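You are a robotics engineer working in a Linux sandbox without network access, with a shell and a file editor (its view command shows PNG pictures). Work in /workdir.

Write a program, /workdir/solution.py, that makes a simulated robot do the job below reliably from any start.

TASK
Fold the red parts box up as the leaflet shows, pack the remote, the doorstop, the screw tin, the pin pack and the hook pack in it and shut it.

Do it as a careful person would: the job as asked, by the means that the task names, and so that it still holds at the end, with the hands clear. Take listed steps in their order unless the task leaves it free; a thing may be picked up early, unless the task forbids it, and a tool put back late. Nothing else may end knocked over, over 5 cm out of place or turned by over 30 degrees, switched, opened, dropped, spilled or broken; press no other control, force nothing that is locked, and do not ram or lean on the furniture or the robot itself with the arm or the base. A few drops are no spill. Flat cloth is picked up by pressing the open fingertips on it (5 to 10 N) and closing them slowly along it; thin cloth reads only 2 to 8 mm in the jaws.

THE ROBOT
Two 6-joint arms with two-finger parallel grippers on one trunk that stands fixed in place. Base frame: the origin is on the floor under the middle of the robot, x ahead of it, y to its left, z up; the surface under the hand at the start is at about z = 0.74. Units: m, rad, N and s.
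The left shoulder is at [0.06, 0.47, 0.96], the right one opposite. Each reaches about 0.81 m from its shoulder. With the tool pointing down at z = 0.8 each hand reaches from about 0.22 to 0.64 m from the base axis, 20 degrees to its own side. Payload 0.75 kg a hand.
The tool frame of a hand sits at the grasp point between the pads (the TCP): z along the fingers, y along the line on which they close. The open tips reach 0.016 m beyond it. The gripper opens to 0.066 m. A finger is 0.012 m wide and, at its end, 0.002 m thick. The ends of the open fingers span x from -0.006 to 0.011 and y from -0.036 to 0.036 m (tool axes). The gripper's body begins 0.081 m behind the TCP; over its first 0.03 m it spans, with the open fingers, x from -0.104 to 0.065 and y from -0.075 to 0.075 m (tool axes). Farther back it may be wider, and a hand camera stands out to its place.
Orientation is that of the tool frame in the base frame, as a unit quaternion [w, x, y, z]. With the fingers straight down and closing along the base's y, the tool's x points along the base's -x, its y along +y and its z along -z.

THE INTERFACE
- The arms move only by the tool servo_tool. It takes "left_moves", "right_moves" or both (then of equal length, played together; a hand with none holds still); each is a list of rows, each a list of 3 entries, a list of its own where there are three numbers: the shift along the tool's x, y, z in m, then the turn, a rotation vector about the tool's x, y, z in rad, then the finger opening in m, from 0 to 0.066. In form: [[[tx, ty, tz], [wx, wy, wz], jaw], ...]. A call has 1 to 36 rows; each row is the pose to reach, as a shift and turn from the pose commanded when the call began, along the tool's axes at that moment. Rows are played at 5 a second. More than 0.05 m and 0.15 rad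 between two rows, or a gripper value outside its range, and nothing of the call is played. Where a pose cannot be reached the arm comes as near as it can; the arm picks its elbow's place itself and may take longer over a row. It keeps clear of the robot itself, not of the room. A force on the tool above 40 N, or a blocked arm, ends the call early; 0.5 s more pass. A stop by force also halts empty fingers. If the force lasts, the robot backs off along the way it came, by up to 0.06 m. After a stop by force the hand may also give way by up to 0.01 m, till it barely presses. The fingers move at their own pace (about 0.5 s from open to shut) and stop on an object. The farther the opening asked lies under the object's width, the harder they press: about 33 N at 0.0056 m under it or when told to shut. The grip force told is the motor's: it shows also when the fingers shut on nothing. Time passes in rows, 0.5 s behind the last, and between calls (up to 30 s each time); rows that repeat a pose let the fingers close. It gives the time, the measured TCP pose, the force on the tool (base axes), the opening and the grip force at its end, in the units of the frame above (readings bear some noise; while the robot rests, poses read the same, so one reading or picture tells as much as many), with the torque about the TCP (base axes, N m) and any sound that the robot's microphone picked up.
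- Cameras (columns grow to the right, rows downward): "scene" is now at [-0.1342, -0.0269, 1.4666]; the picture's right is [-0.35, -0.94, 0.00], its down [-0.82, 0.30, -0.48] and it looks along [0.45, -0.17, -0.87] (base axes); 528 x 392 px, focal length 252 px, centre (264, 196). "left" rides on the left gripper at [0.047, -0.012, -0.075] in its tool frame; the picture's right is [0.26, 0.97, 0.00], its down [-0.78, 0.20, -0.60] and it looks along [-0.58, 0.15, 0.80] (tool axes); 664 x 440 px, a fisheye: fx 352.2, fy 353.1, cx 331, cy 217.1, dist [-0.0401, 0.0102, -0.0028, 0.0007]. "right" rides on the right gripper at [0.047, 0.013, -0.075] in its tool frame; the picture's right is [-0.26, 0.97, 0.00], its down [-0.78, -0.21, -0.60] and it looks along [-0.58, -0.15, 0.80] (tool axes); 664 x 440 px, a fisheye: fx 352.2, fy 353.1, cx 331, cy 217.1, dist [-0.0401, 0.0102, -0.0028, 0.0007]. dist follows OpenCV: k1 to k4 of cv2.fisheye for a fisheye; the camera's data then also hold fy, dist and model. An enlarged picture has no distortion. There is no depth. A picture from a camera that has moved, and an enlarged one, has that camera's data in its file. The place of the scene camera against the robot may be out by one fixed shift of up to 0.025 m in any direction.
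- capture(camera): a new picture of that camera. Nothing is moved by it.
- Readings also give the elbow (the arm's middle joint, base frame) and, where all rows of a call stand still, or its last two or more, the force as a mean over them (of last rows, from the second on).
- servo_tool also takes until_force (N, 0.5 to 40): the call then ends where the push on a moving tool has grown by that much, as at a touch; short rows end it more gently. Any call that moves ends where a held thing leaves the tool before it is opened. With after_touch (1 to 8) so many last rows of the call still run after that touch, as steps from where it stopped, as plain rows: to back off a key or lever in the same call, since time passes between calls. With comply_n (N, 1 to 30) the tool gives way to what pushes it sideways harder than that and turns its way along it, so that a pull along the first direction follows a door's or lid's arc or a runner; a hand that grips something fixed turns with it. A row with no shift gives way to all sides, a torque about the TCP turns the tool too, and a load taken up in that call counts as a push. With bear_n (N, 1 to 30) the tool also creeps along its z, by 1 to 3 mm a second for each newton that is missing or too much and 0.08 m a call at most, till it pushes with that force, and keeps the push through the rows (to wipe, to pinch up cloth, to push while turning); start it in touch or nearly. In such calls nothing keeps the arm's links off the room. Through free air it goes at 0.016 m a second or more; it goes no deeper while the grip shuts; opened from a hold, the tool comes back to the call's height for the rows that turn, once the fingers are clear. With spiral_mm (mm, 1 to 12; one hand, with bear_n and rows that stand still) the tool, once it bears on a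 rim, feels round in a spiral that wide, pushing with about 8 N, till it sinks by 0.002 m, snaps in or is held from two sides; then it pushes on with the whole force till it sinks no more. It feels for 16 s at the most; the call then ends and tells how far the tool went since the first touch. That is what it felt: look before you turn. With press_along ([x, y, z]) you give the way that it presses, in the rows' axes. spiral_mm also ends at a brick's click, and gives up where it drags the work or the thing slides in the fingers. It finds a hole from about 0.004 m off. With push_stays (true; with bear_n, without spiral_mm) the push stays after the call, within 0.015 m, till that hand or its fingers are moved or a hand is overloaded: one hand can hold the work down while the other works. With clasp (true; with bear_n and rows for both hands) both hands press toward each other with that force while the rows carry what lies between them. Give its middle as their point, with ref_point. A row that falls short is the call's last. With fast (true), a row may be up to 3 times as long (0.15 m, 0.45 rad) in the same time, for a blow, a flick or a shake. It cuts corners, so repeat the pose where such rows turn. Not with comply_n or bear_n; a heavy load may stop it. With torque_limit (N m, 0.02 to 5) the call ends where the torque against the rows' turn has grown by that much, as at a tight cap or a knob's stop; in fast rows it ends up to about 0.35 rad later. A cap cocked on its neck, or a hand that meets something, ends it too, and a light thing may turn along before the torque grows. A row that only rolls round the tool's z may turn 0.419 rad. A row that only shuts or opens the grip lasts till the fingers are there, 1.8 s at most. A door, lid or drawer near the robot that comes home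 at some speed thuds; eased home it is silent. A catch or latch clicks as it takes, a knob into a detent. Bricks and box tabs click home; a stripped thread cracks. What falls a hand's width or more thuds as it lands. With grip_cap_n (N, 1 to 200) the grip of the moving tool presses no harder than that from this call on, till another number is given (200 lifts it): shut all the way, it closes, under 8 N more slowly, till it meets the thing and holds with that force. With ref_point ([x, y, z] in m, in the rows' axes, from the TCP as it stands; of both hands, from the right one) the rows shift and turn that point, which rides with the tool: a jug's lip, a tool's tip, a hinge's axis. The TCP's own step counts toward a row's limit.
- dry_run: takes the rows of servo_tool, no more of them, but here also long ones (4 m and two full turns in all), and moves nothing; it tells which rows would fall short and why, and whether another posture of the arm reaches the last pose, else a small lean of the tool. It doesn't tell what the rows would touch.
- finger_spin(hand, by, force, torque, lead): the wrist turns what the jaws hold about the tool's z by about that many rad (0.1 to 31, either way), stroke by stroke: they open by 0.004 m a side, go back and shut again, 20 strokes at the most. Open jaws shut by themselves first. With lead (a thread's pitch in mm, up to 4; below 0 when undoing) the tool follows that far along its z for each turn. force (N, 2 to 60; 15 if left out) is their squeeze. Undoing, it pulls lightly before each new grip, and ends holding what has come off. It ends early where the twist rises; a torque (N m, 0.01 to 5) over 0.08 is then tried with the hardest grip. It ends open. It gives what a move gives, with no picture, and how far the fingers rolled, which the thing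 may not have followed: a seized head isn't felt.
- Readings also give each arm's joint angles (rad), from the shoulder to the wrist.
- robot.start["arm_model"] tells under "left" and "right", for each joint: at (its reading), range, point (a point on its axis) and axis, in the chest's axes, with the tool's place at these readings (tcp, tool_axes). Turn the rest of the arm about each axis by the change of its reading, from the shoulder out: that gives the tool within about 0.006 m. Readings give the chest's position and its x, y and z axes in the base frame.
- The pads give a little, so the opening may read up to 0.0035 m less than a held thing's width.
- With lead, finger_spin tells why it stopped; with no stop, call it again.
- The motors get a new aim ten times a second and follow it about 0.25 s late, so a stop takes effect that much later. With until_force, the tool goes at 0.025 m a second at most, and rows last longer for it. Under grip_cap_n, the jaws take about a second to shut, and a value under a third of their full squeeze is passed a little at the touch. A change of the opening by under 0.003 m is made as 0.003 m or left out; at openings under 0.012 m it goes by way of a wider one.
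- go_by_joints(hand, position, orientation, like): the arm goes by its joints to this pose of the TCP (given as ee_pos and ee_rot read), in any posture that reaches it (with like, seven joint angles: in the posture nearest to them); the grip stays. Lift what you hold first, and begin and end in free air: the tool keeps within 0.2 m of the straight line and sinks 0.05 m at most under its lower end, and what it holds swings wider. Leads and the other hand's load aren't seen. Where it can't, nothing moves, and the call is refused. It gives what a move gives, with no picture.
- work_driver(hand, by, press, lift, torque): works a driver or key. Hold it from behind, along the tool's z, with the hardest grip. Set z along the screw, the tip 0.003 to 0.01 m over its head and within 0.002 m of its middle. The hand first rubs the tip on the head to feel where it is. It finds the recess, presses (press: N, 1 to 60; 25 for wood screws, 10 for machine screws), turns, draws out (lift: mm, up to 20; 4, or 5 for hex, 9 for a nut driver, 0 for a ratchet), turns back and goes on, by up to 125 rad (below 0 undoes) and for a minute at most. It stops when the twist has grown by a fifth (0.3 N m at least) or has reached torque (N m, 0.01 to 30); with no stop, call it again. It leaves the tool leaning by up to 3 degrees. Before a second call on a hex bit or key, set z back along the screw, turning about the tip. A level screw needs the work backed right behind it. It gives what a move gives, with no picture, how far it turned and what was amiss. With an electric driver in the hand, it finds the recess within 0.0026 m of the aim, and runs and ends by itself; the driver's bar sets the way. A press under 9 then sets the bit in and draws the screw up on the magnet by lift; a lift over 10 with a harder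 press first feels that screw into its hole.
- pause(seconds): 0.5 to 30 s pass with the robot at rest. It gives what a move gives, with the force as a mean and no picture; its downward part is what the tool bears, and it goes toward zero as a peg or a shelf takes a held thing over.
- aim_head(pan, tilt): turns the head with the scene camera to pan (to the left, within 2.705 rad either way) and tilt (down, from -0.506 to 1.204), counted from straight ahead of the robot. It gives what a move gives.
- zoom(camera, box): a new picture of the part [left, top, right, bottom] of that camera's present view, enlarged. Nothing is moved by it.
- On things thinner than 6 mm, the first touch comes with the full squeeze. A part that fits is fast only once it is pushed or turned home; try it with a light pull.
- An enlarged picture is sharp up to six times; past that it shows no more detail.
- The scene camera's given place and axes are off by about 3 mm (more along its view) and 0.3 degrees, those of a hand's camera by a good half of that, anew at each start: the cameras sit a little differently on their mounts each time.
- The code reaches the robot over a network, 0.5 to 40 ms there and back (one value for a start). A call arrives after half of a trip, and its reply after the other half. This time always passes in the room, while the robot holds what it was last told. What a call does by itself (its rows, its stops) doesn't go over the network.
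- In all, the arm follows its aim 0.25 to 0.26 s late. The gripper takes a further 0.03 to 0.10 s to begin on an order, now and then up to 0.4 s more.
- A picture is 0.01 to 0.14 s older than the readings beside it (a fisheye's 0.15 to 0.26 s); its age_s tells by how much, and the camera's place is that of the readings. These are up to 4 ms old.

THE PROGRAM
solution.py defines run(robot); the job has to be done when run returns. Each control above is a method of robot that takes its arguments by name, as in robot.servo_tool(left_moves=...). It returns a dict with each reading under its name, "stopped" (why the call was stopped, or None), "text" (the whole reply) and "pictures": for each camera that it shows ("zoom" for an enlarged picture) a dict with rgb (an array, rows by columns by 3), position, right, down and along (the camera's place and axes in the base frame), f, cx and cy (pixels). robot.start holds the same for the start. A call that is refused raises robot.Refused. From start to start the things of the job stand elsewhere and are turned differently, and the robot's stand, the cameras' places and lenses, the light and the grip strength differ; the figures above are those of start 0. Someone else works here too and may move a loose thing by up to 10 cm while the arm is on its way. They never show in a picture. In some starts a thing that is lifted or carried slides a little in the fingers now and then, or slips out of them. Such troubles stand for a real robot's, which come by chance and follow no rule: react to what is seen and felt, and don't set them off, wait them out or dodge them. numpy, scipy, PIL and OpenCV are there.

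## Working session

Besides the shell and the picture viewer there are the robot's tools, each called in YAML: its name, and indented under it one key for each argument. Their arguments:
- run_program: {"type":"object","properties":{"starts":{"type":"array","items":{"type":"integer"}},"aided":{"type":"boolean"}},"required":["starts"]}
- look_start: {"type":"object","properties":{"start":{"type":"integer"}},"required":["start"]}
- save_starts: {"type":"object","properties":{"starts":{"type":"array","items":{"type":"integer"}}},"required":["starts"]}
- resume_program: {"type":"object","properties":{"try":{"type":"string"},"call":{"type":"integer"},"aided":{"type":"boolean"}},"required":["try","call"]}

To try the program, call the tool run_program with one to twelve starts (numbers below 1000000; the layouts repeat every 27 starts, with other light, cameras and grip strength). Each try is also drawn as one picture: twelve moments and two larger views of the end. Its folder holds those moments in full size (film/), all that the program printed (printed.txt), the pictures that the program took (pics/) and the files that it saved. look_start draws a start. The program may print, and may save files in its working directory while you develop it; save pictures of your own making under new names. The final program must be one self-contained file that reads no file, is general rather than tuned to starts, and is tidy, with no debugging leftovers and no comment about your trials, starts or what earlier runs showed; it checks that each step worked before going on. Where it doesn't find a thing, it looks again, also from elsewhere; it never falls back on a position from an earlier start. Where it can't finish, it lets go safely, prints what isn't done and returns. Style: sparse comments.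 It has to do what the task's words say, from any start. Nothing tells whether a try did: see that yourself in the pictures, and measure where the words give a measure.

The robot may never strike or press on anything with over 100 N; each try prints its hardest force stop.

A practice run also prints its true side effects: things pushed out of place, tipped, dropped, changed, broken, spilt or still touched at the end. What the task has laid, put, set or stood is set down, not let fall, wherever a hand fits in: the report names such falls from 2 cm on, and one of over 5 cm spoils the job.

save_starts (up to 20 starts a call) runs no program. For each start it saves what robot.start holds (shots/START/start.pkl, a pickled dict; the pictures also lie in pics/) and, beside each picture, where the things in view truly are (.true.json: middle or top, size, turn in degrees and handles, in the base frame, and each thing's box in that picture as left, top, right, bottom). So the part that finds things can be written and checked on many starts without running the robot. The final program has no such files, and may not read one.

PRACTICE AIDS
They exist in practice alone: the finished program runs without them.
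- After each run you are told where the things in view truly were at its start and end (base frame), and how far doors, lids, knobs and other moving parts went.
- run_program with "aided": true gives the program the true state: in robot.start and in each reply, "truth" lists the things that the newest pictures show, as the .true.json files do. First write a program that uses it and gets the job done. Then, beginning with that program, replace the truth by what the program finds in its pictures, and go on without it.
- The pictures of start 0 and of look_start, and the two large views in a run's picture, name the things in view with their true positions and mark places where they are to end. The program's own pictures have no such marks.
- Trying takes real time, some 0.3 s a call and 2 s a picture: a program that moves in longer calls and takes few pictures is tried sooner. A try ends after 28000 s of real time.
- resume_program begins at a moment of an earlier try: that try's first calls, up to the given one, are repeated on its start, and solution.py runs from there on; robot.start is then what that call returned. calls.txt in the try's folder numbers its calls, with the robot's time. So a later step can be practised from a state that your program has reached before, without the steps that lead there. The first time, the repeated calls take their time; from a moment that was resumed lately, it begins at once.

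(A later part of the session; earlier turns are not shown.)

```bash
cd /workdir; ls -R runs; cat runs/002_start4/calls.txt; cut -c1-400 runs/002_start4/printed.txt | head -120
```

```text
runs:
002_start4

runs/002_start4:
calls.txt
film
film.png
pics
printed.txt
solution.py

runs/002_start4/film:
00_0s.png
01_0s.png
02_5s.png
03_5s.png
04_5s.png
05_5s.png
06_6s.png
07_6s.png
08_6s.png
09_6s.png
10_7s.png
11_7s.png

runs/002_start4/pics:
000_left.json
000_left.png
000_right.json
000_right.png
000_scene.json
000_scene.png
006_scene.json
006_scene.png
007_zoom.json
007_zoom.png
008_zoom.json
008_zoom.png
009_zoom.json
009_zoom.png
010_zoom.json
010_zoom.png
011_zoom.json
011_zoom.png
012_zoom.json
012_zoom.png
1 1.1 s go_by_joints
2 2.7 s go_by_joints
3 5.3 s go_by_joints
4 6.5 s aim_head
5 6.5 s capture
6 6.5 s zoom
7 6.5 s zoom
8 6.5 s zoom
9 6.6 s zoom
10 6.6 s zoom
11 6.6 s zoom
[{"name": "red parts box", "centre": [0.404, -0.175, 0.741], "size": [0.203, 0.183, 0.003], "yaw": 174.0, "tilt": 0, "foot_top_z": [0.74, 0.743]}, {"name": "remote", "centre": [0.368, 0.081, 0.749], "size": [0.04, 0.14, 0.019], "yaw": 91.0, "tilt": 0, "foot_top_z": [0.74, 0.759]}, {"name": "red parts box inside", "top": [0.404, -0.177, 0.743], "size": [0.176, 0.146], "yaw": 174.0}, {"name": "doors
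clock: 1.1
left_ee_pos: [0.2673, 0.11, 1.065]
left_ee_rot: [-0.004, 0.002, 1.0, 0.006]
left_ft_force: [0.8, -1.7, 0.9]
left_wrist_torque: [0.09, 0.0, 0.03]
left_grip_width: 0.0661
left_finger_force: 0.1
left_joint angles: [1.047, 0.204, 0.0, 1.288, 0.002, 1.663, 1.044]
left_elbow: [0.1202, 0.3669, 1.2421]
right_ee_pos: [0.2023, -0.1973, 1.094]
right_ee_rot: [-0.004, 0.001, 1.0, -0.008]
right_ft_force: [3.9, 7.8, 2.6]
right_wrist_torque: [0.23, -0.16, 0.01]
right_grip_width: 0.0661
right_finger_force: 0.0
right_joint angles: [1.091, -0.155, 0.0, 1.632, -0.002, 1.682, 1.091]
right_elbow: [0.0659, -0.459, 1.2659]
chest position: [0.0, 0.0, 0.96]
chest axes: [[1.0, 0.0, 0.0], [0.0, 1.0, 0.0], [0.0, 0.0, 1.0]]
head pan, tilt: [-0.171, 1.061]
clock: 2.7
left_ee_pos: [0.2505, 0.3491, 1.0468]
left_ee_rot: [-0.006, 0.001, 1.0, 0.004]
left_ft_force: [5.3, -4.5, 4.1]
left_wrist_torque: [0.1, 0.3, -0.02]
left_grip_width: 0.0661
left_finger_force: 0.0
left_joint angles: [0.564, -0.431, 0.0, 2.039, 0.002, 1.55, 0.562]
left_elbow: [-0.0001, 0.5081, 1.2568]
right_ee_pos: [0.2019, -0.1978, 1.0935]
right_ee_rot: [-0.004, 0.0, 1.0, -0.009]
right_ft_force: [4.6, 6.4, 2.6]
right_wrist_torque: [0.22, -0.13, 0.01]
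right_grip_width: 0.0661
right_finger_force: 0.0
right_joint angles: [1.091, -0.157, 0.0, 1.635, -0.002, 1.682, 1.091]
right_elbow: [0.0659, -0.459, 1.2659]
chest position: [0.0, 0.0, 0.96]
chest axes: [[1.0, 0.0, 0.0], [0.0, 1.0, 0.0], [0.0, 0.0, 1.0]]
head pan, tilt: [-0.171, 1.061]
clock: 5.3
left_ee_pos: [0.2502, 0.3493, 1.0463]
left_ee_rot: [-0.007, 0.001, 1.0, 0.004]
left_ft_force: [4.8, -5.0, 3.1]
left_wrist_torque: [0.11, 0.25, 0.02]
left_grip_width: 0.0661
left_finger_force: 0.1
left_joint angles: [0.564, -0.431, 0.0, 2.04, 0.002, 1.548, 0.562]
left_elbow: [-0.0001, 0.5081, 1.2568]
right_ee_pos: [0.3492, -0.6484, 1.0946]
right_ee_rot: [-0.006, 0.001, 1.0, 0.004]
right_ft_force: [-7.0, 4.8, -5.7]
right_wrist_torque: [-0.07, -0.26, -0.02]
right_grip_width: 0.0661
right_finger_force: 0.1
right_joint angles: [-0.553, -0.051, 0.0, 1.515, 0.0, 1.691, -0.552]
right_elbow: [0.0981, -0.493, 1.2629]
chest position: [0.0, 0.0, 0.96]
chest axes: [[1.0, 0.0, 0.0], [0.0, 1.0, 0.0], [0.0, 0.0, 1.0]]
head pan, tilt: [-0.171, 1.061]
clock: 6.5
left_ee_pos: [0.2501, 0.3493, 1.0461]
left_ee_rot: [-0.007, 0.001, 1.0, 0.004]
left_ft_force: [4.8, -3.7, 3.8]
left_wrist_torque: [0.05, 0.23, -0.03]
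left_grip_width: 0.0661
left_finger_force: 0.1
left_joint angles: [0.564, -0.431, 0.0, 2.04, 0.002, 1.548, 0.562]
left_elbow: [-0.0001, 0.5081, 1.2568]
right_ee_pos: [0.3493, -0.6485, 1.0948]
right_ee_rot: [-0.006, 0.001, 1.0, 0.004]
right_ft_force: [-6.5, 5.2, -6.2]
right_wrist_torque: [-0.08, -0.25, 0.05]
right_grip_width: 0.0661
right_finger_force: 0.1
right_joint angles: [-0.553, -0.051, 0.0, 1.515, 0.0, 1.691, -0.552]
right_elbow: [0.0981, -0.493, 1.2629]
chest position: [0.0, 0.0, 0.96]
chest axes: [[1.0, 0.0, 0.0], [0.0, 1.0, 0.0], [0.0, 0.0, 1.0]]
head pan, tilt: [-0.248, 0.799] dict_keys(['stopped', 'text', 'clock', 'left_ee_pos', 'left_ee_rot', 'left_ft_force', 'left_wrist_torque', 'left_grip_width', 'left_finger_force', 'left_joint angles', 'left_elbow', 'right_ee_pos', 'right_ee_rot', 'right_ft_force', 'right_wrist_torque', 'right_grip_width', 'right_finger_force', 'right_joint angles', 'right_elbow', 'chest position', 'chest axes', 'he
taken dict_keys(['stopped', 'text', 'taken', 'truth', 'pictures'])
3.52 times; it has an f, cx and cy of its own {'position': array([-0.112 , -0.0241,  1.4899]), 'right': array([-0.2461, -0.9692,  0.    ]), 'down': array([-0.6951,  0.1765, -0.6969]), 'along': array([ 0.6755, -0.1715, -0.7171]), 'f': 923.0, 'cx': 260.5, 'cy': 375.5, 'age_s': 0.121, 'rgb': (392, 528, 3)}
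[{"name": "red parts box", "centre": [0.404, -0.175, 0.741], "size": [0.203, 0.183, 0.003], "yaw": 174.0, "tilt": 0, "foot_top_z": [0.74, 0.743]}, {"name": "remote", "centre": [0.368, 0.081, 0.749], "size": [0.04, 0.14, 0.019], "yaw": 91.0, "tilt": 0, "foot_top_z": [0.74, 0.759]}, {"name": "red parts box inside", "top": [0.404, -0.177, 0.743], "size": [0.176, 0.146], "yaw": 174.0}, {"name": "doors
5.87 times; it has an f, cx and cy of its own {'position': array([-0.1119, -0.0241,  1.4899]), 'right': array([-0.2461, -0.9692,  0.    ]), 'down': array([-0.6951,  0.1765, -0.6969]), 'along': array([ 0.6755, -0.1715, -0.7171]), 'f': 1538.3, 'cx': 375.5, 'cy': 568.5, 'age_s': 0.108, 'rgb': (392, 528, 3)}
[{"name": "red parts box", "centre": [0.404, -0.175, 0.741], "size": [0.203, 0.183, 0.003], "yaw": 174.0, "tilt": 0, "foot_top_z": [0.74, 0.743]}, {"name": "remote", "centre": [0.368, 0.081, 0.749], "size": [0.04, 0.14, 0.019], "yaw": 91.0, "tilt": 0, "foot_top_z": [0.74, 0.759]}, {"name": "red parts box inside", "top": [0.404, -0.177, 0.743], "size": [0.176, 0.146], "yaw": 174.0}, {"name": "doors
5.87 times; it has an f, cx and cy of its own {'position': array([-0.1119, -0.0241,  1.4899]), 'right': array([-0.2461, -0.9692,  0.    ]), 'down': array([-0.695 ,  0.1765, -0.697 ]), 'along': array([ 0.6755, -0.1716, -0.7171]), 'f': 1538.3, 'cx': 82.1, 'cy': 568.5, 'age_s': 0.105, 'rgb': (392, 528, 3)}
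[{"name": "red parts box", "centre": [0.404, -0.175, 0.741], "size": [0.203, 0.183, 0.003], "yaw": 174.0, "tilt": 0, "foot_top_z": [0.74, 0.743]}, {"name": "remote", "centre": [0.368, 0.081, 0.749], "size": [0.04, 0.14, 0.019], "yaw": 91.0, "tilt": 0, "foot_top_z": [0.74, 0.759]}, {"name": "red parts box inside", "top": [0.404, -0.177, 0.743], "size": [0.176, 0.146], "yaw": 174.0}, {"name": "doors
5.87 times; it has an f, cx and cy of its own {'position': array([-0.1119, -0.0241,  1.4899]), 'right': array([-0.2461, -0.9692,  0.    ]), 'down': array([-0.695 ,  0.1765, -0.697 ]), 'along': array([ 0.6755, -0.1716, -0.7171]), 'f': 1538.3, 'cx': 375.5, 'cy': 333.9, 'age_s': 0.125, 'rgb': (392, 528, 3)}
[{"name": "red parts box", "centre": [0.404, -0.175, 0.741], "size": [0.203, 0.183, 0.003], "yaw": 174.0, "tilt": 0, "foot_top_z": [0.74, 0.743]}, {"name": "remote", "centre": [0.368, 0.081, 0.749], "size": [0.04, 0.14, 0.019], "yaw": 91.0, "tilt": 0, "foot_top_z": [0.74, 0.759]}, {"name": "red parts box inside", "top": [0.404, -0.177, 0.743], "size": [0.176, 0.146], "yaw": 174.0}, {"name": "doors
5.87 times; it has an f, cx and cy of its own {'position': array([-0.1119, -0.0241,  1.4899]), 'right': array([-0.2461, -0.9692,  0.    ]), 'down': array([-0.695 ,  0.1765, -0.697 ]), 'along': array([ 0.6755, -0.1716, -0.7171]), 'f': 1538.3, 'cx': 82.1, 'cy': 333.9, 'age_s': 0.121, 'rgb': (392, 528, 3)}
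[{"name": "red parts box", "centre": [0.404, -0.175, 0.741], "size": [0.203, 0.183, 0.003], "yaw": 174.0, "tilt": 0, "foot_top_z": [0.74, 0.743]}, {"name": "remote", "centre": [0.368, 0.081, 0.749], "size": [0.04, 0.14, 0.019], "yaw": 91.0, "tilt": 0, "foot_top_z": [0.74, 0.759]}, {"name": "red parts box inside", "top": [0.404, -0.177, 0.743], "size": [0.176, 0.146], "yaw": 174.0}, {"name": "doors
2.30 times; it has an f, cx and cy of its own {'position': array([-0.1119, -0.0241,  1.4899]), 'right': array([-0.2461, -0.9692,  0.    ]), 'down': array([-0.695 ,  0.1765, -0.697 ]), 'along': array([ 0.6755, -0.1716, -0.7171]), 'f': 601.9, 'cx': 215.8, 'cy': 49.1, 'age_s': 0.108, 'rgb': (392, 528, 3)}
[{"name": "red parts box", "centre": [0.404, -0.175, 0.741], "size": [0.203, 0.183, 0.003], "yaw": 174.0, "tilt": 0, "foot_top_z": [0.74, 0.743]}, {"name": "remote", "centre": [0.368, 0.081, 0.749], "size": [0.04, 0.14, 0.019], "yaw": 91.0, "tilt": 0, "foot_top_z": [0.74, 0.759]}, {"name": "red parts box inside", "top": [0.404, -0.177, 0.743], "size": [0.176, 0.146], "yaw": 174.0}, {"name": "doors
```

View /workdir/runs/002_start4/film.png

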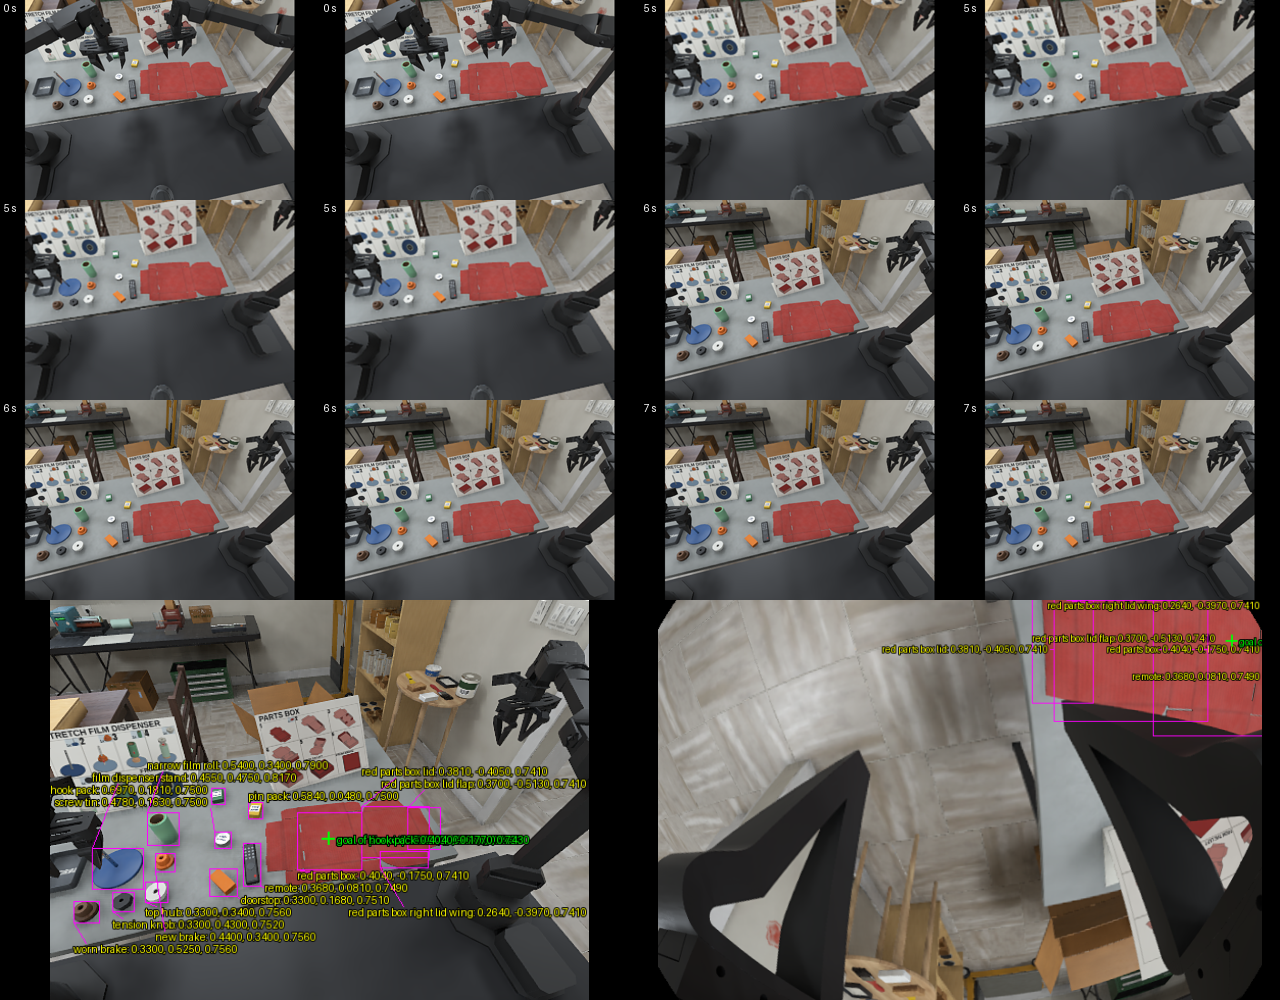

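```bash
cd /workdir; python3 -c "
from PIL import Image
im=Image.new('RGB',(528*3,392*2))
for i in range(6):
    im.paste(Image.open(f'runs/002_start4/pics/{7+i:03d}_zoom.png'),((i%3)*528,(i//3)*392))
im.save(f'/tmp/m.png')
"
```

```text
(no output)
```

View /tmp/m.png

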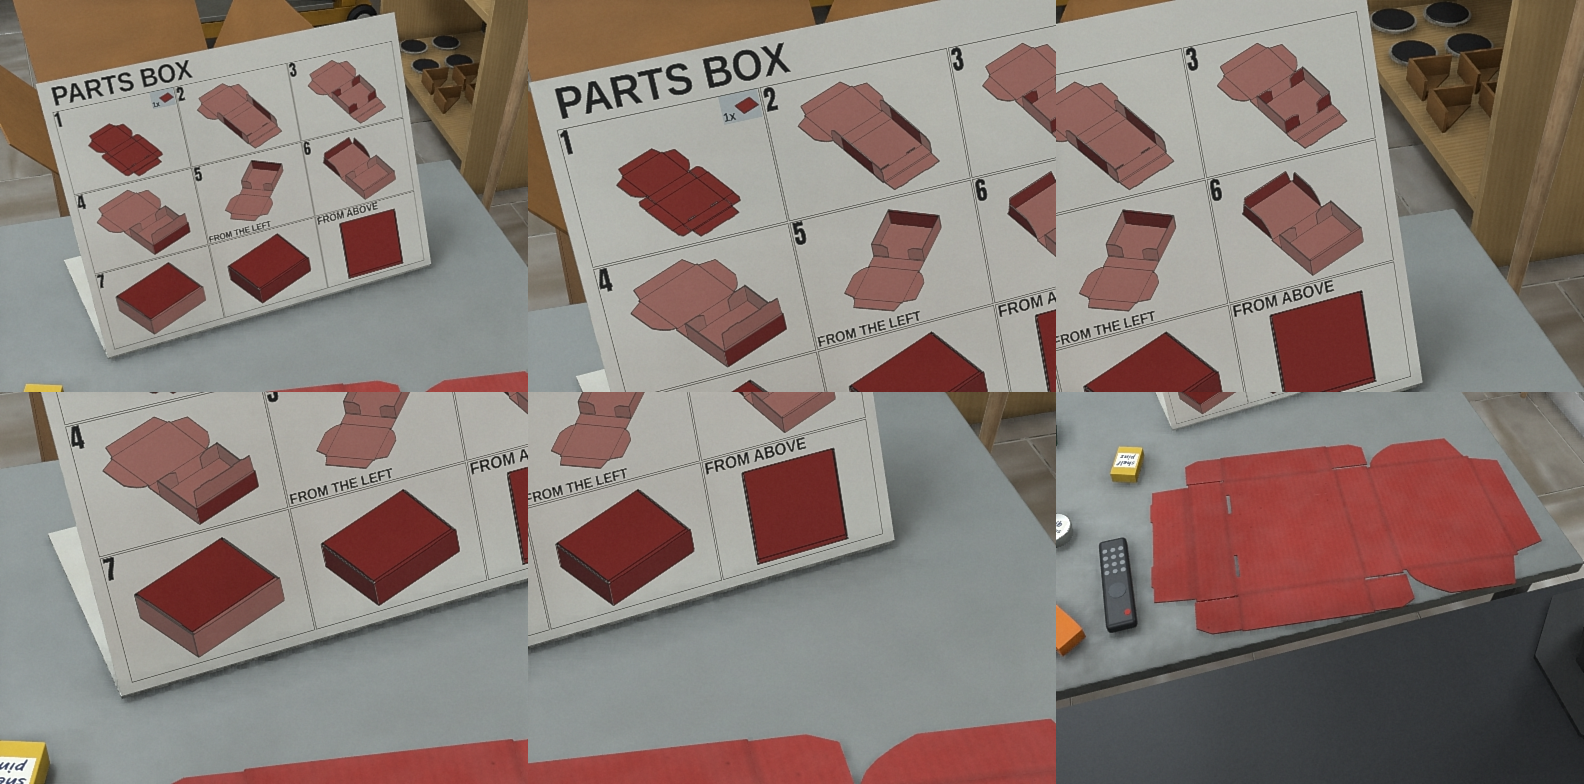

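```bash
cd /workdir; cat > solution.py <<'EOF'
import numpy as np, json, pickle
from scipy.spatial.transform import Rotation as Rot

def quat(R):
    x,y,z,w=Rot.from_matrix(R).as_quat(); return [w,x,y,z]
def frame(z,y):
    z=np.array(z,float);z/=np.linalg.norm(z);y=np.array(y,float);y-=z*(y@z);y/=np.linalg.norm(y)
    return np.c_[np.cross(y,z),y,z]
def proj(p,X):
    d=np.array(X)-p['position']
    return p['cx']+p['f']*(d@p['right'])/(d@p['along']), p['cy']+p['f']*(d@p['down'])/(d@p['along'])
def run(robot):
    r = robot.start
    q=[0,0,1,0]
    r = robot.go_by_joints(hand='left', position=[0.25,0.35,1.05], orientation=q)
    r = robot.go_by_joints(hand='right', position=[0.35,-0.65,1.1], orientation=q)
    r = robot.aim_head(pan=-0.35, tilt=0.9)
    r = robot.capture(camera='scene')
    p=r['pictures']['scene']
    seen={}
    for X in [(0.55,-0.02),(0.33,-0.02),(0.55,-0.27),(0.33,-0.27),(0.55,-0.45),(0.33,-0.45)]:
        u,v=proj(p,[*X,0.74])
        r = robot.zoom(camera='scene', box=[int(u-44),int(v-33),int(u+44),int(v+33)])
        for t in r['truth']: seen[t['name']]=t
    for t in seen.values(): print(t)
    r = robot.go_by_joints(hand='right', position=[0.3,-0.2,1.05], orientation=q)
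    r = robot.servo_tool(right_moves=[[[0,0,0.02],[0,0,0],0.066]])
    print(r['text'], r.keys(), r['pictures'].keys())
    for t in r['truth']: seen[t['name']]=t
    for z,y in [((0,1,0),(0,0,1)),((0,1,0),(1,0,0)),((0.4,1,0.4),(-0.7,0,0.7)),((0.4,1,0.4),(0.7,0,-0.7))]:
        for s in (1,-1):
            try:
                r = robot.go_by_joints(hand='right', position=[0.25,0.0,1.1], orientation=quat(frame(z,s*np.array(y))))
                break
            except robot.Refused as e: print(e)
        print(r['text'])
        r = robot.capture(camera='scene')
        p=r['pictures']['scene']
        u,v=proj(p,[0.25,-0.06,1.09])
        r = robot.zoom(camera='scene', box=[int(u-88),int(v-66),int(u+88),int(v+66)])
    pickle.dump(seen,open('seen.pkl','wb'))
EOF
```

```text
(no output)
```

run_program:
  starts: [9]
  aided: true

```text
start 9: the program ran to its end; ended at 14 s after 26 calls; force stops 0; side effects: none; picture: runs/003_start9/film.png
truly, at the start (base frame, m): red parts box middle [0.452, -0.162, 0.741], turned 177.0 degrees; remote middle [0.342, 0.126, 0.749], turned -99.0 degrees; red parts box inside top [0.451, -0.164, 0.743], turned 177.0 degrees; doorstop middle [0.421, 0.231, 0.751], turned 108.0 degrees; screw tin middle [0.49, 0.11, 0.75], turned 139.0 degrees; pin pack middle [0.613, 0.073, 0.75], turned -112.0 degrees; hook pack middle [0.581, 0.186, 0.75], turned -59.0 degrees; red parts box right front ear middle [0.329, -0.039, 0.741], turned to -0.0 degrees (shut 90.0, open 0.0); top hub middle [0.33, 0.34, 0.756], turned 90.0 degrees; new brake middle [0.44, 0.34, 0.756], turned 90.0 degrees; red parts box right side middle [0.324, -0.156, 0.741], turned to 0.0 degrees (shut 90.0, open 0.0); red parts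 box front wall middle [0.457, -0.044, 0.741], turned to -0.0 degrees (shut 90.0, open 0.0); narrow film roll middle [0.54, 0.34, 0.79], turned 90.0 degrees; red parts box wall top middle [0.459, -0.014, 0.741], turned to -0.0 degrees (shut 90.0, open 0.0); red parts box inner wall middle [0.46, 0.015, 0.741], turned to -0.0 degrees (shut 90.0, open 0.0); tension knob middle [0.33, 0.43, 0.752], turned 90.0 degrees
truly, at the end (base frame, m): red parts box middle [0.452, -0.162, 0.741], turned 177.0 degrees; remote middle [0.342, 0.126, 0.749], turned -99.0 degrees; red parts box inside top [0.451, -0.164, 0.743], turned 177.0 degrees; doorstop middle [0.421, 0.231, 0.751], turned 108.0 degrees; screw tin middle [0.49, 0.11, 0.75], turned 139.0 degrees; pin pack middle [0.613, 0.073, 0.75], turned -112.0 degrees; hook pack middle [0.581, 0.186, 0.75], turned -59.0 degrees; top hub middle [0.33, 0.34, 0.756], turned 90.0 degrees; tension knob middle [0.33, 0.43, 0.752], turned 90.0 degrees; new brake middle [0.44, 0.34, 0.756], turned 90.0 degrees; worn brake middle [0.33, 0.525, 0.756], turned 90.0 degrees; red parts box right front ear middle [0.329, -0.039, 0.741], turned to -0.0 degrees (shut 90.0, open 0.0); film dispenser stand middle [0.455, 0.475, 0.817], turned -90.0 degrees; narrow film roll middle [0.54, 0.34, 0.79], turned 90.0 degrees; red parts box right side middle [0.324, -0.156, 0.741], turned to 0.0 degrees (shut 90.0, open 0.0); red parts box wall top middle [0.459, -0.014, 0.741], turned to -0.0 degrees (shut 90.0, open 0.0)
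truly, parts that move: red parts box right front ear turns from 90 (shut) to 0 (open) degrees: -0 at the start, -0 to -0 on the way, -0 at the end; red parts box right side turns from 90 (shut) to 0 (open) degrees: 0 at the start, 0 to 0 on the way, 0 at the end; red parts box front wall turns from 90 (shut) to 0 (open) degrees: -0 at the start, -0 to -0 on the way, -0 at the end; red parts box wall top turns from 90 (shut) to 0 (open) degrees: -0 at the start, -0 to -0 on the way, -0 at the end; red parts box inner wall turns from 90 (shut) to 0 (open) degrees: -0 at the start, -0 to -0 on the way, -0 at the end; red parts box right back ear turns from 90 (shut) to 0 (open) degrees: 0 at the start, 0 to 0 on the way, 0 at the end; red parts box lid flap turns from 90 (shut) to 0 (open) degrees: 0 at the start, 0 to 0 on the way, 0 at the end; red parts box right lid wing turns from 90 (shut) to 0 (open) degrees: 0 at the start, 0 to 0 on the way, 0 at the end
 0.0, 1.656, 0.0, 1.48, 0.841]
right_elbow: [0.103, -0.4219, 1.2591]
right joints allow a turn about the tool's z of: [2.094, -3.84]
chest position: [-0.0001, -0.0001, 0.9599]
chest axes: [[1.0, 0.0, 0.0], [0.0, 1.0, 0.0], [0.0, 0.0, 1.0]]
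head pan, tilt: [-0.353, 0.901] dict_keys(['stopped', 'text', 'clock', 'left_ee_pos', 'left_ee_rot', 'left_ft_force', 'left_wrist_torque', 'left_grip_width', 'left_finger_force', 'left_joint angles', 'left_elbow', 'right_ee_pos', 'right_ee_rot', 'right_ft_force', 'right_wrist_torque', 'right_grip_width', 'right_finger_force', 'right_joint angles', 'right_elbow', "right joints allow a turn about the tool's z of", 'chest position', 'chest axes', 'head pan, tilt', 'truth', 'pictures']) dict_keys([])
clock: 11.5
left_ee_pos: [0.2497, 0.349, 1.0462]
left_ee_rot: [-0.005, 0.001, 1.0, 0.003]
left_ft_force: [3.7, -3.4, 1.0]
left_wrist_torque: [-0.06, -0.08, 0.04]
left_grip_width: 0.066
left_finger_force: 0.1
left_joint angles: [0.567, -0.435, 0.0, 2.044, 0.0, 1.545, 0.564]
left_elbow: [-0.0008, 0.509, 1.2571]
right_ee_pos: [0.2511, 0.0003, 1.0973]
right_ee_rot: [0.0, 0.001, 0.71, 0.704]
right_ft_force: [1.2, 1.5, 5.3]
right_wrist_torque: [-0.09, -0.06, 0.04]
right_grip_width: 0.066
right_finger_force: 0.1
right_joint angles: [0.956, 0.054, 0.0, 2.07, 2.204, 0.794, -0.815]
right_elbow: [0.104, -0.4079, 1.2561]
chest position: [-0.0001, -0.0001, 0.9599]
chest axes: [[1.0, 0.0, 0.0], [0.0, 1.0, 0.0], [0.0, 0.0, 1.0]]
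head pan, tilt: [-0.353, 0.901]
clock: 13.4
left_ee_pos: [0.2496, 0.3491, 1.0461]
left_ee_rot: [-0.005, 0.001, 1.0, 0.003]
left_ft_force: [3.9, -3.4, 0.2]
left_wrist_torque: [-0.09, -0.08, 0.04]
left_grip_width: 0.066
left_finger_force: 0.0
left_joint angles: [0.567, -0.435, 0.0, 2.044, 0.0, 1.546, 0.564]
left_elbow: [-0.0008, 0.509, 1.2571]
right_ee_pos: [0.2506, -0.0003, 1.0954]
right_ee_rot: [-0.496, 0.502, 0.504, 0.499]
right_ft_force: [0.4, -0.2, 3.2]
right_wrist_torque: [-0.02, -0.11, 0.13]
right_grip_width: 0.066
right_finger_force: 0.1
right_joint angles: [0.958, 0.056, 0.0, 2.075, 2.21, 0.796, 0.742]
right_elbow: [0.104, -0.4079, 1.2561]
chest position: [-0.0001, -0.0001, 0.9599]
chest axes: [[1.0, 0.0, 0.0], [0.0, 1.0, 0.0], [0.0, 0.0, 1.0]]
head pan, tilt: [-0.353, 0.901]
it found no way there; nothing moved
it found no way there; nothing moved
2.97 times; it has an f, cx and cy of its own
it found no way there; nothing moved
it found no way there; nothing moved
2.97 times; it has an f, cx and cy of its own
```

```bash
cd /workdir; ls runs/003_start9/ runs/003_start9/pics | grep -v json; grep "red parts" runs/003_start9/printed.txt | sed 's/red parts box//' ; cat > mont.py <<'EOF'
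import sys
from PIL import Image, ImageDraw
import os
cols=int(sys.argv[1]); files=sys.argv[2:]
ims=[Image.open(f).convert('RGB') for f in files]
w=max(i.width for i in ims);h=max(i.height for i in ims)
rows=(len(ims)+cols-1)//cols
M=Image.new('RGB',(w*cols,h*rows))
for k,(i,f) in enumerate(zip(ims,files)):
    ImageDraw.Draw(i).text((3,3),os.path.basename(f),fill=(255,255,0))
    M.paste(i,((k%cols)*w,(k//cols)*h))
if M.width>1800:
    M=M.resize((1800,int(M.height*1800/M.width)),Image.LANCZOS)
M.save('/tmp/m.png')
EOF
python3 mont.py 3 $(ls runs/003_start9/pics/*zoom.png | head -8)
```

```text
runs/003_start9/:
calls.txt
film
film.png
pics
printed.txt
seen.pkl
solution.py

runs/003_start9/pics:
000_left.png
000_right.png
000_scene.png
005_scene.png
006_zoom.png
007_zoom.png
008_zoom.png
009_zoom.png
010_zoom.png
011_zoom.png
016_scene.png
017_zoom.png
019_scene.png
020_zoom.png
023_scene.png
024_zoom.png
027_scene.png
028_zoom.png
{'name': '', 'centre': [0.452, -0.162, 0.741], 'size': [0.203, 0.183, 0.003], 'yaw': 177.0, 'tilt': 0, 'foot_top_z': [0.74, 0.743]}
{'name': ' inside', 'top': [0.451, -0.164, 0.743], 'size': [0.176, 0.146], 'yaw': 177.0}
{'name': ' lid flap', 'centre': [0.435, -0.502, 0.741], 'handles': [[0.435, -0.517, 0.741]], 'moves': 'turns', 'axis': [-1.0, 0.05, 0.0], 'pivot': [0.436, -0.48, 0.741], 'now': 0.0, 'shut_open': [90.0, 0.0]}
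{'name': ' right lid wing', 'centre': [0.323, -0.391, 0.741], 'handles': [[0.306, -0.403, 0.741]], 'moves': 'turns', 'axis': [0.05, 1.0, 0.0], 'pivot': [0.344, -0.389, 0.741], 'now': 0.0, 'shut_open': [90.0, 0.0]}
{'name': ' lid', 'centre': [0.441, -0.393, 0.741], 'moves': 'turns', 'axis': [-1.0, 0.05, 0.0], 'pivot': [0.445, -0.307, 0.741], 'now': 0.0, 'shut_open': [90.0, 0.0]}
```

View /tmp/m.png

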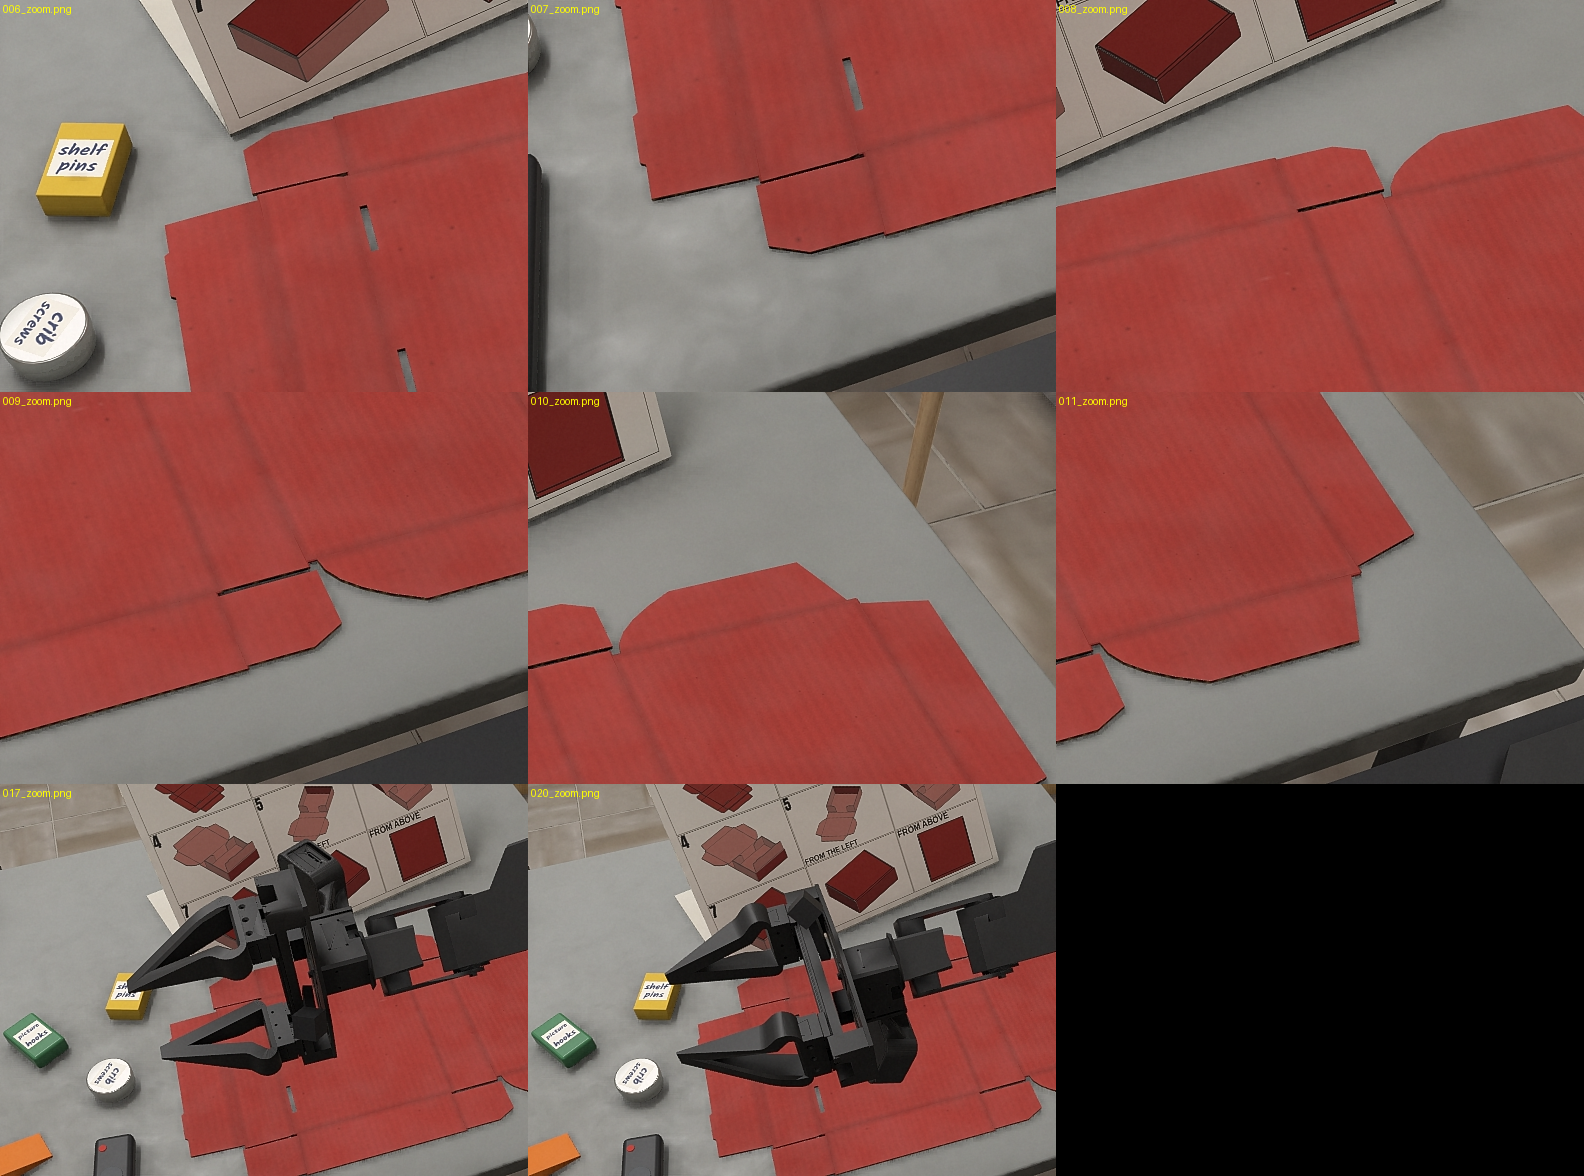

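```bash
cd /workdir; cat > rect.py <<'EOF'
import numpy as np, json, cv2
from PIL import Image
def load(f):
    p=json.load(open(f.replace('.png','.json')))
    p={k:(np.array(v) if isinstance(v,list) else v) for k,v in p.items()}
    p['rgb']=np.array(Image.open(f).convert('RGB')); return p
def proj(p,X):
    d=X-p['position']
    x,y,z=d@p['right'],d@p['down'],d@p['along']
    if p.get('model')=='fisheye':
        r=np.hypot(x,y);th=np.arctan2(r,z);k=p['dist'];t2=th*th
        s=th*(1+t2*(k[0]+t2*(k[1]+t2*(k[2]+t2*k[3]))))/np.maximum(r,1e-9)
        return np.stack([p['cx']+p['f']*x*s,p['cy']+p['fy']*y*s],-1)
    return np.stack([p['cx']+p['f']*x/z,p['cy']+p['f']*y/z],-1)
if __name__=='__main__':
    c=np.array([0.452,-0.162]);a=np.radians(-2.8)
    S=2500
    Y=np.arange(0.23,-0.39,-1/S);X=np.arange(0.18,-0.18,-1/S)
    YY,XX=np.meshgrid(Y,X)
    P=np.stack([c[0]+np.cos(a)*XX-np.sin(a)*YY,c[1]+np.sin(a)*XX+np.cos(a)*YY,0*XX+0.743],-1)
    out=np.zeros(P.shape,np.uint8)
    for i in range(6,12):
        p=load(f'runs/003_start9/pics/{i:03d}_zoom.png')
        uv=proj(p,P).astype(np.float32)
        im=cv2.remap(p['rgb'],uv[...,0]-.5,uv[...,1]-.5,cv2.INTER_CUBIC)
        m=(uv[...,0]>2)&(uv[...,0]<526)&(uv[...,1]>2)&(uv[...,1]<390)
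        out[m]=im[m]
    for y in np.arange(-0.35,0.23,0.05):
        u=int((0.23-y)*S);cv2.line(out,(u,0),(u,12),(0,0,255));cv2.putText(out,f'{y:.2f}',(u-15,25),0,0.4,(0,0,255))
    for x in np.arange(-0.15,0.18,0.05):
        v=int((0.18-x)*S);cv2.line(out,(0,v),(12,v),(0,0,255));cv2.putText(out,f'{x:.2f}',(14,v+4),0,0.4,(0,0,255))
    Image.fromarray(out).save('/tmp/m.png')
EOF
python3 rect.py; cat runs/003_start9/pics/006_zoom.json
```

```text
{"position": [-0.1215, -0.0314, 1.4804], "right": [-0.345, -0.9386, 0.0], "down": [-0.7353, 0.2702, -0.6215], "along": [0.5834, -0.2144, -0.7834], "f": 1559.6, "cx": 656.0, "cy": 249.5, "age_s": 0.022}
```

View /tmp/m.png

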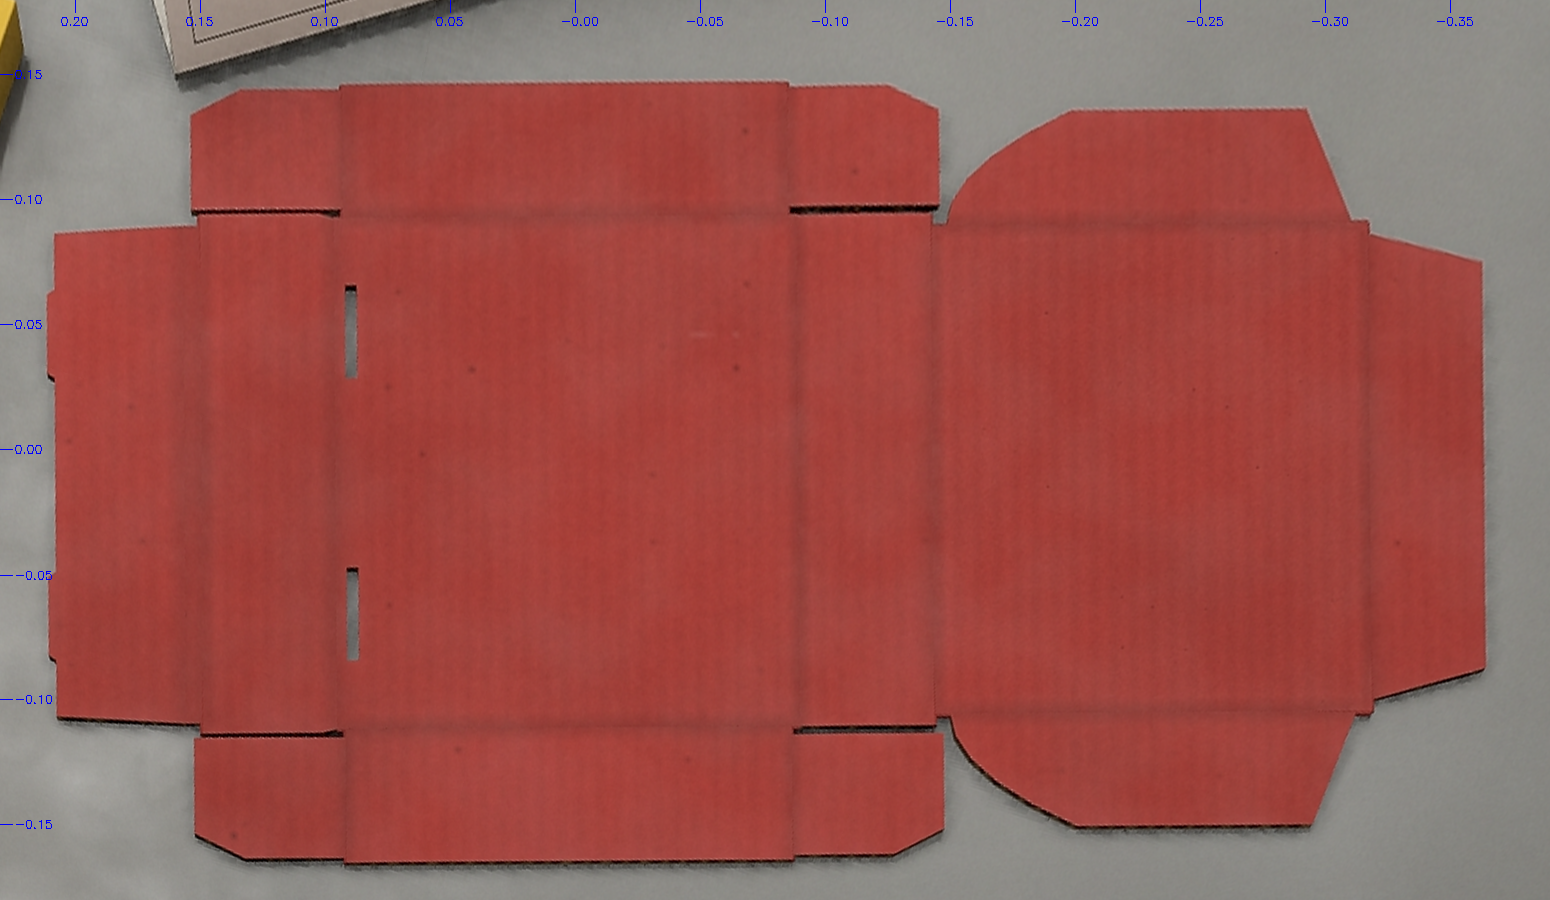

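```bash
mkdir -p /workdir/dev; cd /workdir; cat > dev/base.py <<'EOF'
import numpy as np, json, pickle, cv2
from scipy.spatial.transform import Rotation as Rot, Slerp
np.set_printoptions(precision=4, suppress=True, linewidth=160)
rad=np.radians
def quat(R):
    x,y,z,w=Rot.from_matrix(R).as_quat(); return [w,x,y,z]
def qmat(q): return Rot.from_quat([q[1],q[2],q[3],q[0]]).as_matrix()
def rv(v): return Rot.from_rotvec(v).as_matrix()
def logr(R): return Rot.from_matrix(R).as_rotvec()
def frame(z,y):
    z=np.array(z,float);z/=np.linalg.norm(z);y=np.array(y,float);y-=z*(y@z);y/=np.linalg.norm(y)
    return np.c_[np.cross(y,z),y,z]
def T(p,R=np.eye(3)):
    M=np.eye(4);M[:3,:3]=R;M[:3,3]=p;return M
inv=np.linalg.inv
def Rx(a): return rv([rad(a),0,0])
def Ry(a): return rv([0,rad(a),0])
def Rz(a): return rv([0,0,rad(a)])
DOWN=frame([0,0,-1],[0,1,0])
def proj(p,X):
    d=np.asarray(X)-p['position']
    x,y,z=d@p['right'],d@p['down'],d@p['along']
    if p.get('model')=='fisheye':
        r=np.hypot(x,y);th=np.arctan2(r,z);k=p['dist'];t2=th*th
        s=th*(1+t2*(k[0]+t2*(k[1]+t2*(k[2]+t2*k[3]))))/np.maximum(r,1e-9)
        return np.stack([p['cx']+p['f']*x*s,p['cy']+p['fy']*y*s],-1)
    return np.stack([p['cx']+p['f']*x/z,p['cy']+p['f']*y/z],-1)
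class Bot:
    def __init__(s,robot):
        s.robot=robot;s.r=robot.start
        s.cmd={h:s.pose(h) for h in('left','right')}
        s.jaw={h:s.r[h+'_grip_width'] for h in('left','right')}
        s.jaw={h:min(max(v,0),0.066) for h,v in s.jaw.items()}
        s.scene=robot.start.get('pictures',{}).get('scene')
    def pose(s,h): return T(s.r[h+'_ee_pos'],qmat(s.r[h+'_ee_rot']))
    def go(s,h,M,like=None):
        kw={} if like is None else dict(like=list(map(float,like)))
        s.r=s.robot.go_by_joints(hand=h,position=M[:3,3].tolist(),orientation=quat(M[:3,:3]),**kw);s.cmd[h]=M.copy()
    def interp(s,h,way,v,w):
        out=[];A=s.cmd[h];j0=s.jaw[h]
        for it in way:
            B,j=it if isinstance(it,tuple) else (it,j0)
            d=logr(A[:3,:3].T@B[:3,:3])
            n=max(1,int(np.ceil(max(np.linalg.norm(B[:3,3]-A[:3,3])/v,np.linalg.norm(d)/w)-1e-6)))
            for k in range(1,n+1):
                t=k/n;out.append((T(A[:3,3]*(1-t)+B[:3,3]*t,A[:3,:3]@rv(d*t)),j0*(1-t)+j*t))
            A,j0=B,j
        return out
    def move(s,left=None,right=None,v=0.02,w=0.1,**kw):
        P={h:s.interp(h,way,v,w) for h,way in(('left',left),('right',right)) if way is not None}
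        n=max(map(len,P.values()))
        for h in P: P[h]+= [P[h][-1]]*(n-len(P[h]))
        for a in range(0,n,36):
            args={}
            for h in P:
                Ci=inv(s.cmd[h]);rows=[]
                for M,j in P[h][a:a+36]:
                    D=Ci@M;rows.append([D[:3,3].tolist(),logr(D[:3,:3]).tolist(),float(np.clip(j,0,0.066))])
                args[h+'_moves']=rows
            s.r=s.robot.servo_tool(**args,**kw)
            for h in P: s.cmd[h],s.jaw[h]=P[h][min(a+36,n)-1]
            if s.r['stopped']:
                print('STOP',s.r['stopped'])
                for h in P: s.cmd[h]=s.pose(h)
                return s.r['stopped']
    def show(s,h,tag=''):
        M=s.pose(h);C=s.cmd[h]
        print(f"{tag:10s} t={s.r['clock']:.1f} {h[0]} p",M[:3,3],'p-cmd',np.round((M[:3,3]-C[:3,3])*1000,1),'rot',np.round(np.degrees(logr(M[:3,:3]@C[:3,:3].T)),1),'F',s.r[h+'_ft_force'],'w',s.r[h+'_grip_width'],s.r[h+'_finger_force'])
    def look(s,X,half=60,show=True):
        if s.scene is None: s.scene=s.robot.capture(camera='scene')['pictures']['scene']
        u,v=proj(s.scene,X);hv=half*392/528
        r=s.robot.zoom(camera='scene',box=[int(max(0,u-half)),int(max(0,v-hv)),int(min(528,u+half)),int(min(392,v+hv))])
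        if show: s.truth(r)
        return r['pictures']['zoom']
    def truth(s,r):
        o=[]
        for t in r.get('truth',[]):
            if t['name']=='red parts box': o.append(f"box {t['centre']} yaw {t['yaw']} tilt {t['tilt']}")
            elif 'now' in t and 'red parts' in t['name']: o.append(f"{t['name'][14:]}={t['now']:.0f}")
        print('   TRUTH','; '.join(o))
    def head(s,pan,tilt):
        s.r=s.robot.aim_head(pan=pan,tilt=tilt);s.scene=None
def boxT(robot):
    t=[t for t in robot.start['truth'] if t['name']=='red parts box'][0]
    return T([t['centre'][0],t['centre'][1],0.74],Rz(t['yaw']-180))
EOF
cat > dev/e1.py <<'EOF'
def run(robot):
    b=Bot(robot);B=boxT(robot)
    b.go('left',T([0.25,0.35,1.05],DOWN))
    b.go('right',T([0.4,-0.2,0.95],DOWN));b.show('right')
    log=[]
    def snap():
        r=robot.capture(camera='right');log.append((dict(b.r,truth=None),b.cmd['right'],r['pictures']['right']))
    for p,R in [([0.35,-0.2,0.98],DOWN),([0.45,-0.2,0.98],DOWN),([0.45,-0.05,0.95],DOWN),([0.45,-0.4,0.95],DOWN),([0.45,-0.2,0.88],DOWN),
                ([0.45,-0.2,0.9],Rz(45)@DOWN),([0.45,-0.2,0.9],Rz(90)@DOWN),([0.45,-0.2,0.9],Rz(135)@DOWN),([0.45,-0.2,0.9],Rz(180)@DOWN),([0.45,-0.2,0.9],Rz(90)@DOWN),([0.45,-0.2,0.9],DOWN),([0.45,-0.2,0.9],Rz(-90)@DOWN),
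                ([0.45,-0.2,0.9],Ry(25)@DOWN),([0.45,-0.2,0.9],Rx(30)@DOWN),([0.45,-0.2,0.9],Rx(-30)@DOWN),([0.45,-0.2,0.9],DOWN)]:
        b.move(right=[T(p,R)]*2,v=0.03,w=0.14);b.show('right');snap()
    pickle.dump(log,open('log.pkl','wb'))
    b.move(right=[(T([0.45,-0.2,0.78],DOWN),0.0)]);b.show('right')
    for z in np.arange(0.775,0.725,-0.005):
        b.move(right=[T([0.45,-0.2,z],DOWN)]);b.show('right',f'{z:.3f}')
        if b.r['stopped']: break
    b.move(right=[T([0.45,-0.2,0.79],DOWN)]);b.show('right')
    b.move(right=[T([0.45,-0.2,0.73],DOWN)],v=0.003,until_force=4);b.show('right');print(b.r['text'])
    for k in range(3):
        b.move(right=[b.cmd['right']]);b.show('right')
    b.move(right=[T([0.45,-0.2,0.79],DOWN)]);b.show('right')
    b.move(right=[T([0.45,-0.2,0.77],DOWN)]);b.show('right')
    b.move(right=[b.cmd['right']]*15,bear_n=5);b.show('right');print(b.r['text'])
    b.move(right=[b.cmd['right']]);b.show('right')
    b.move(right=[T([0.45,-0.2,0.82],DOWN)]);b.show('right')
EOF
cat dev/base.py dev/e1.py > solution.py
```

```text
(no output)
```

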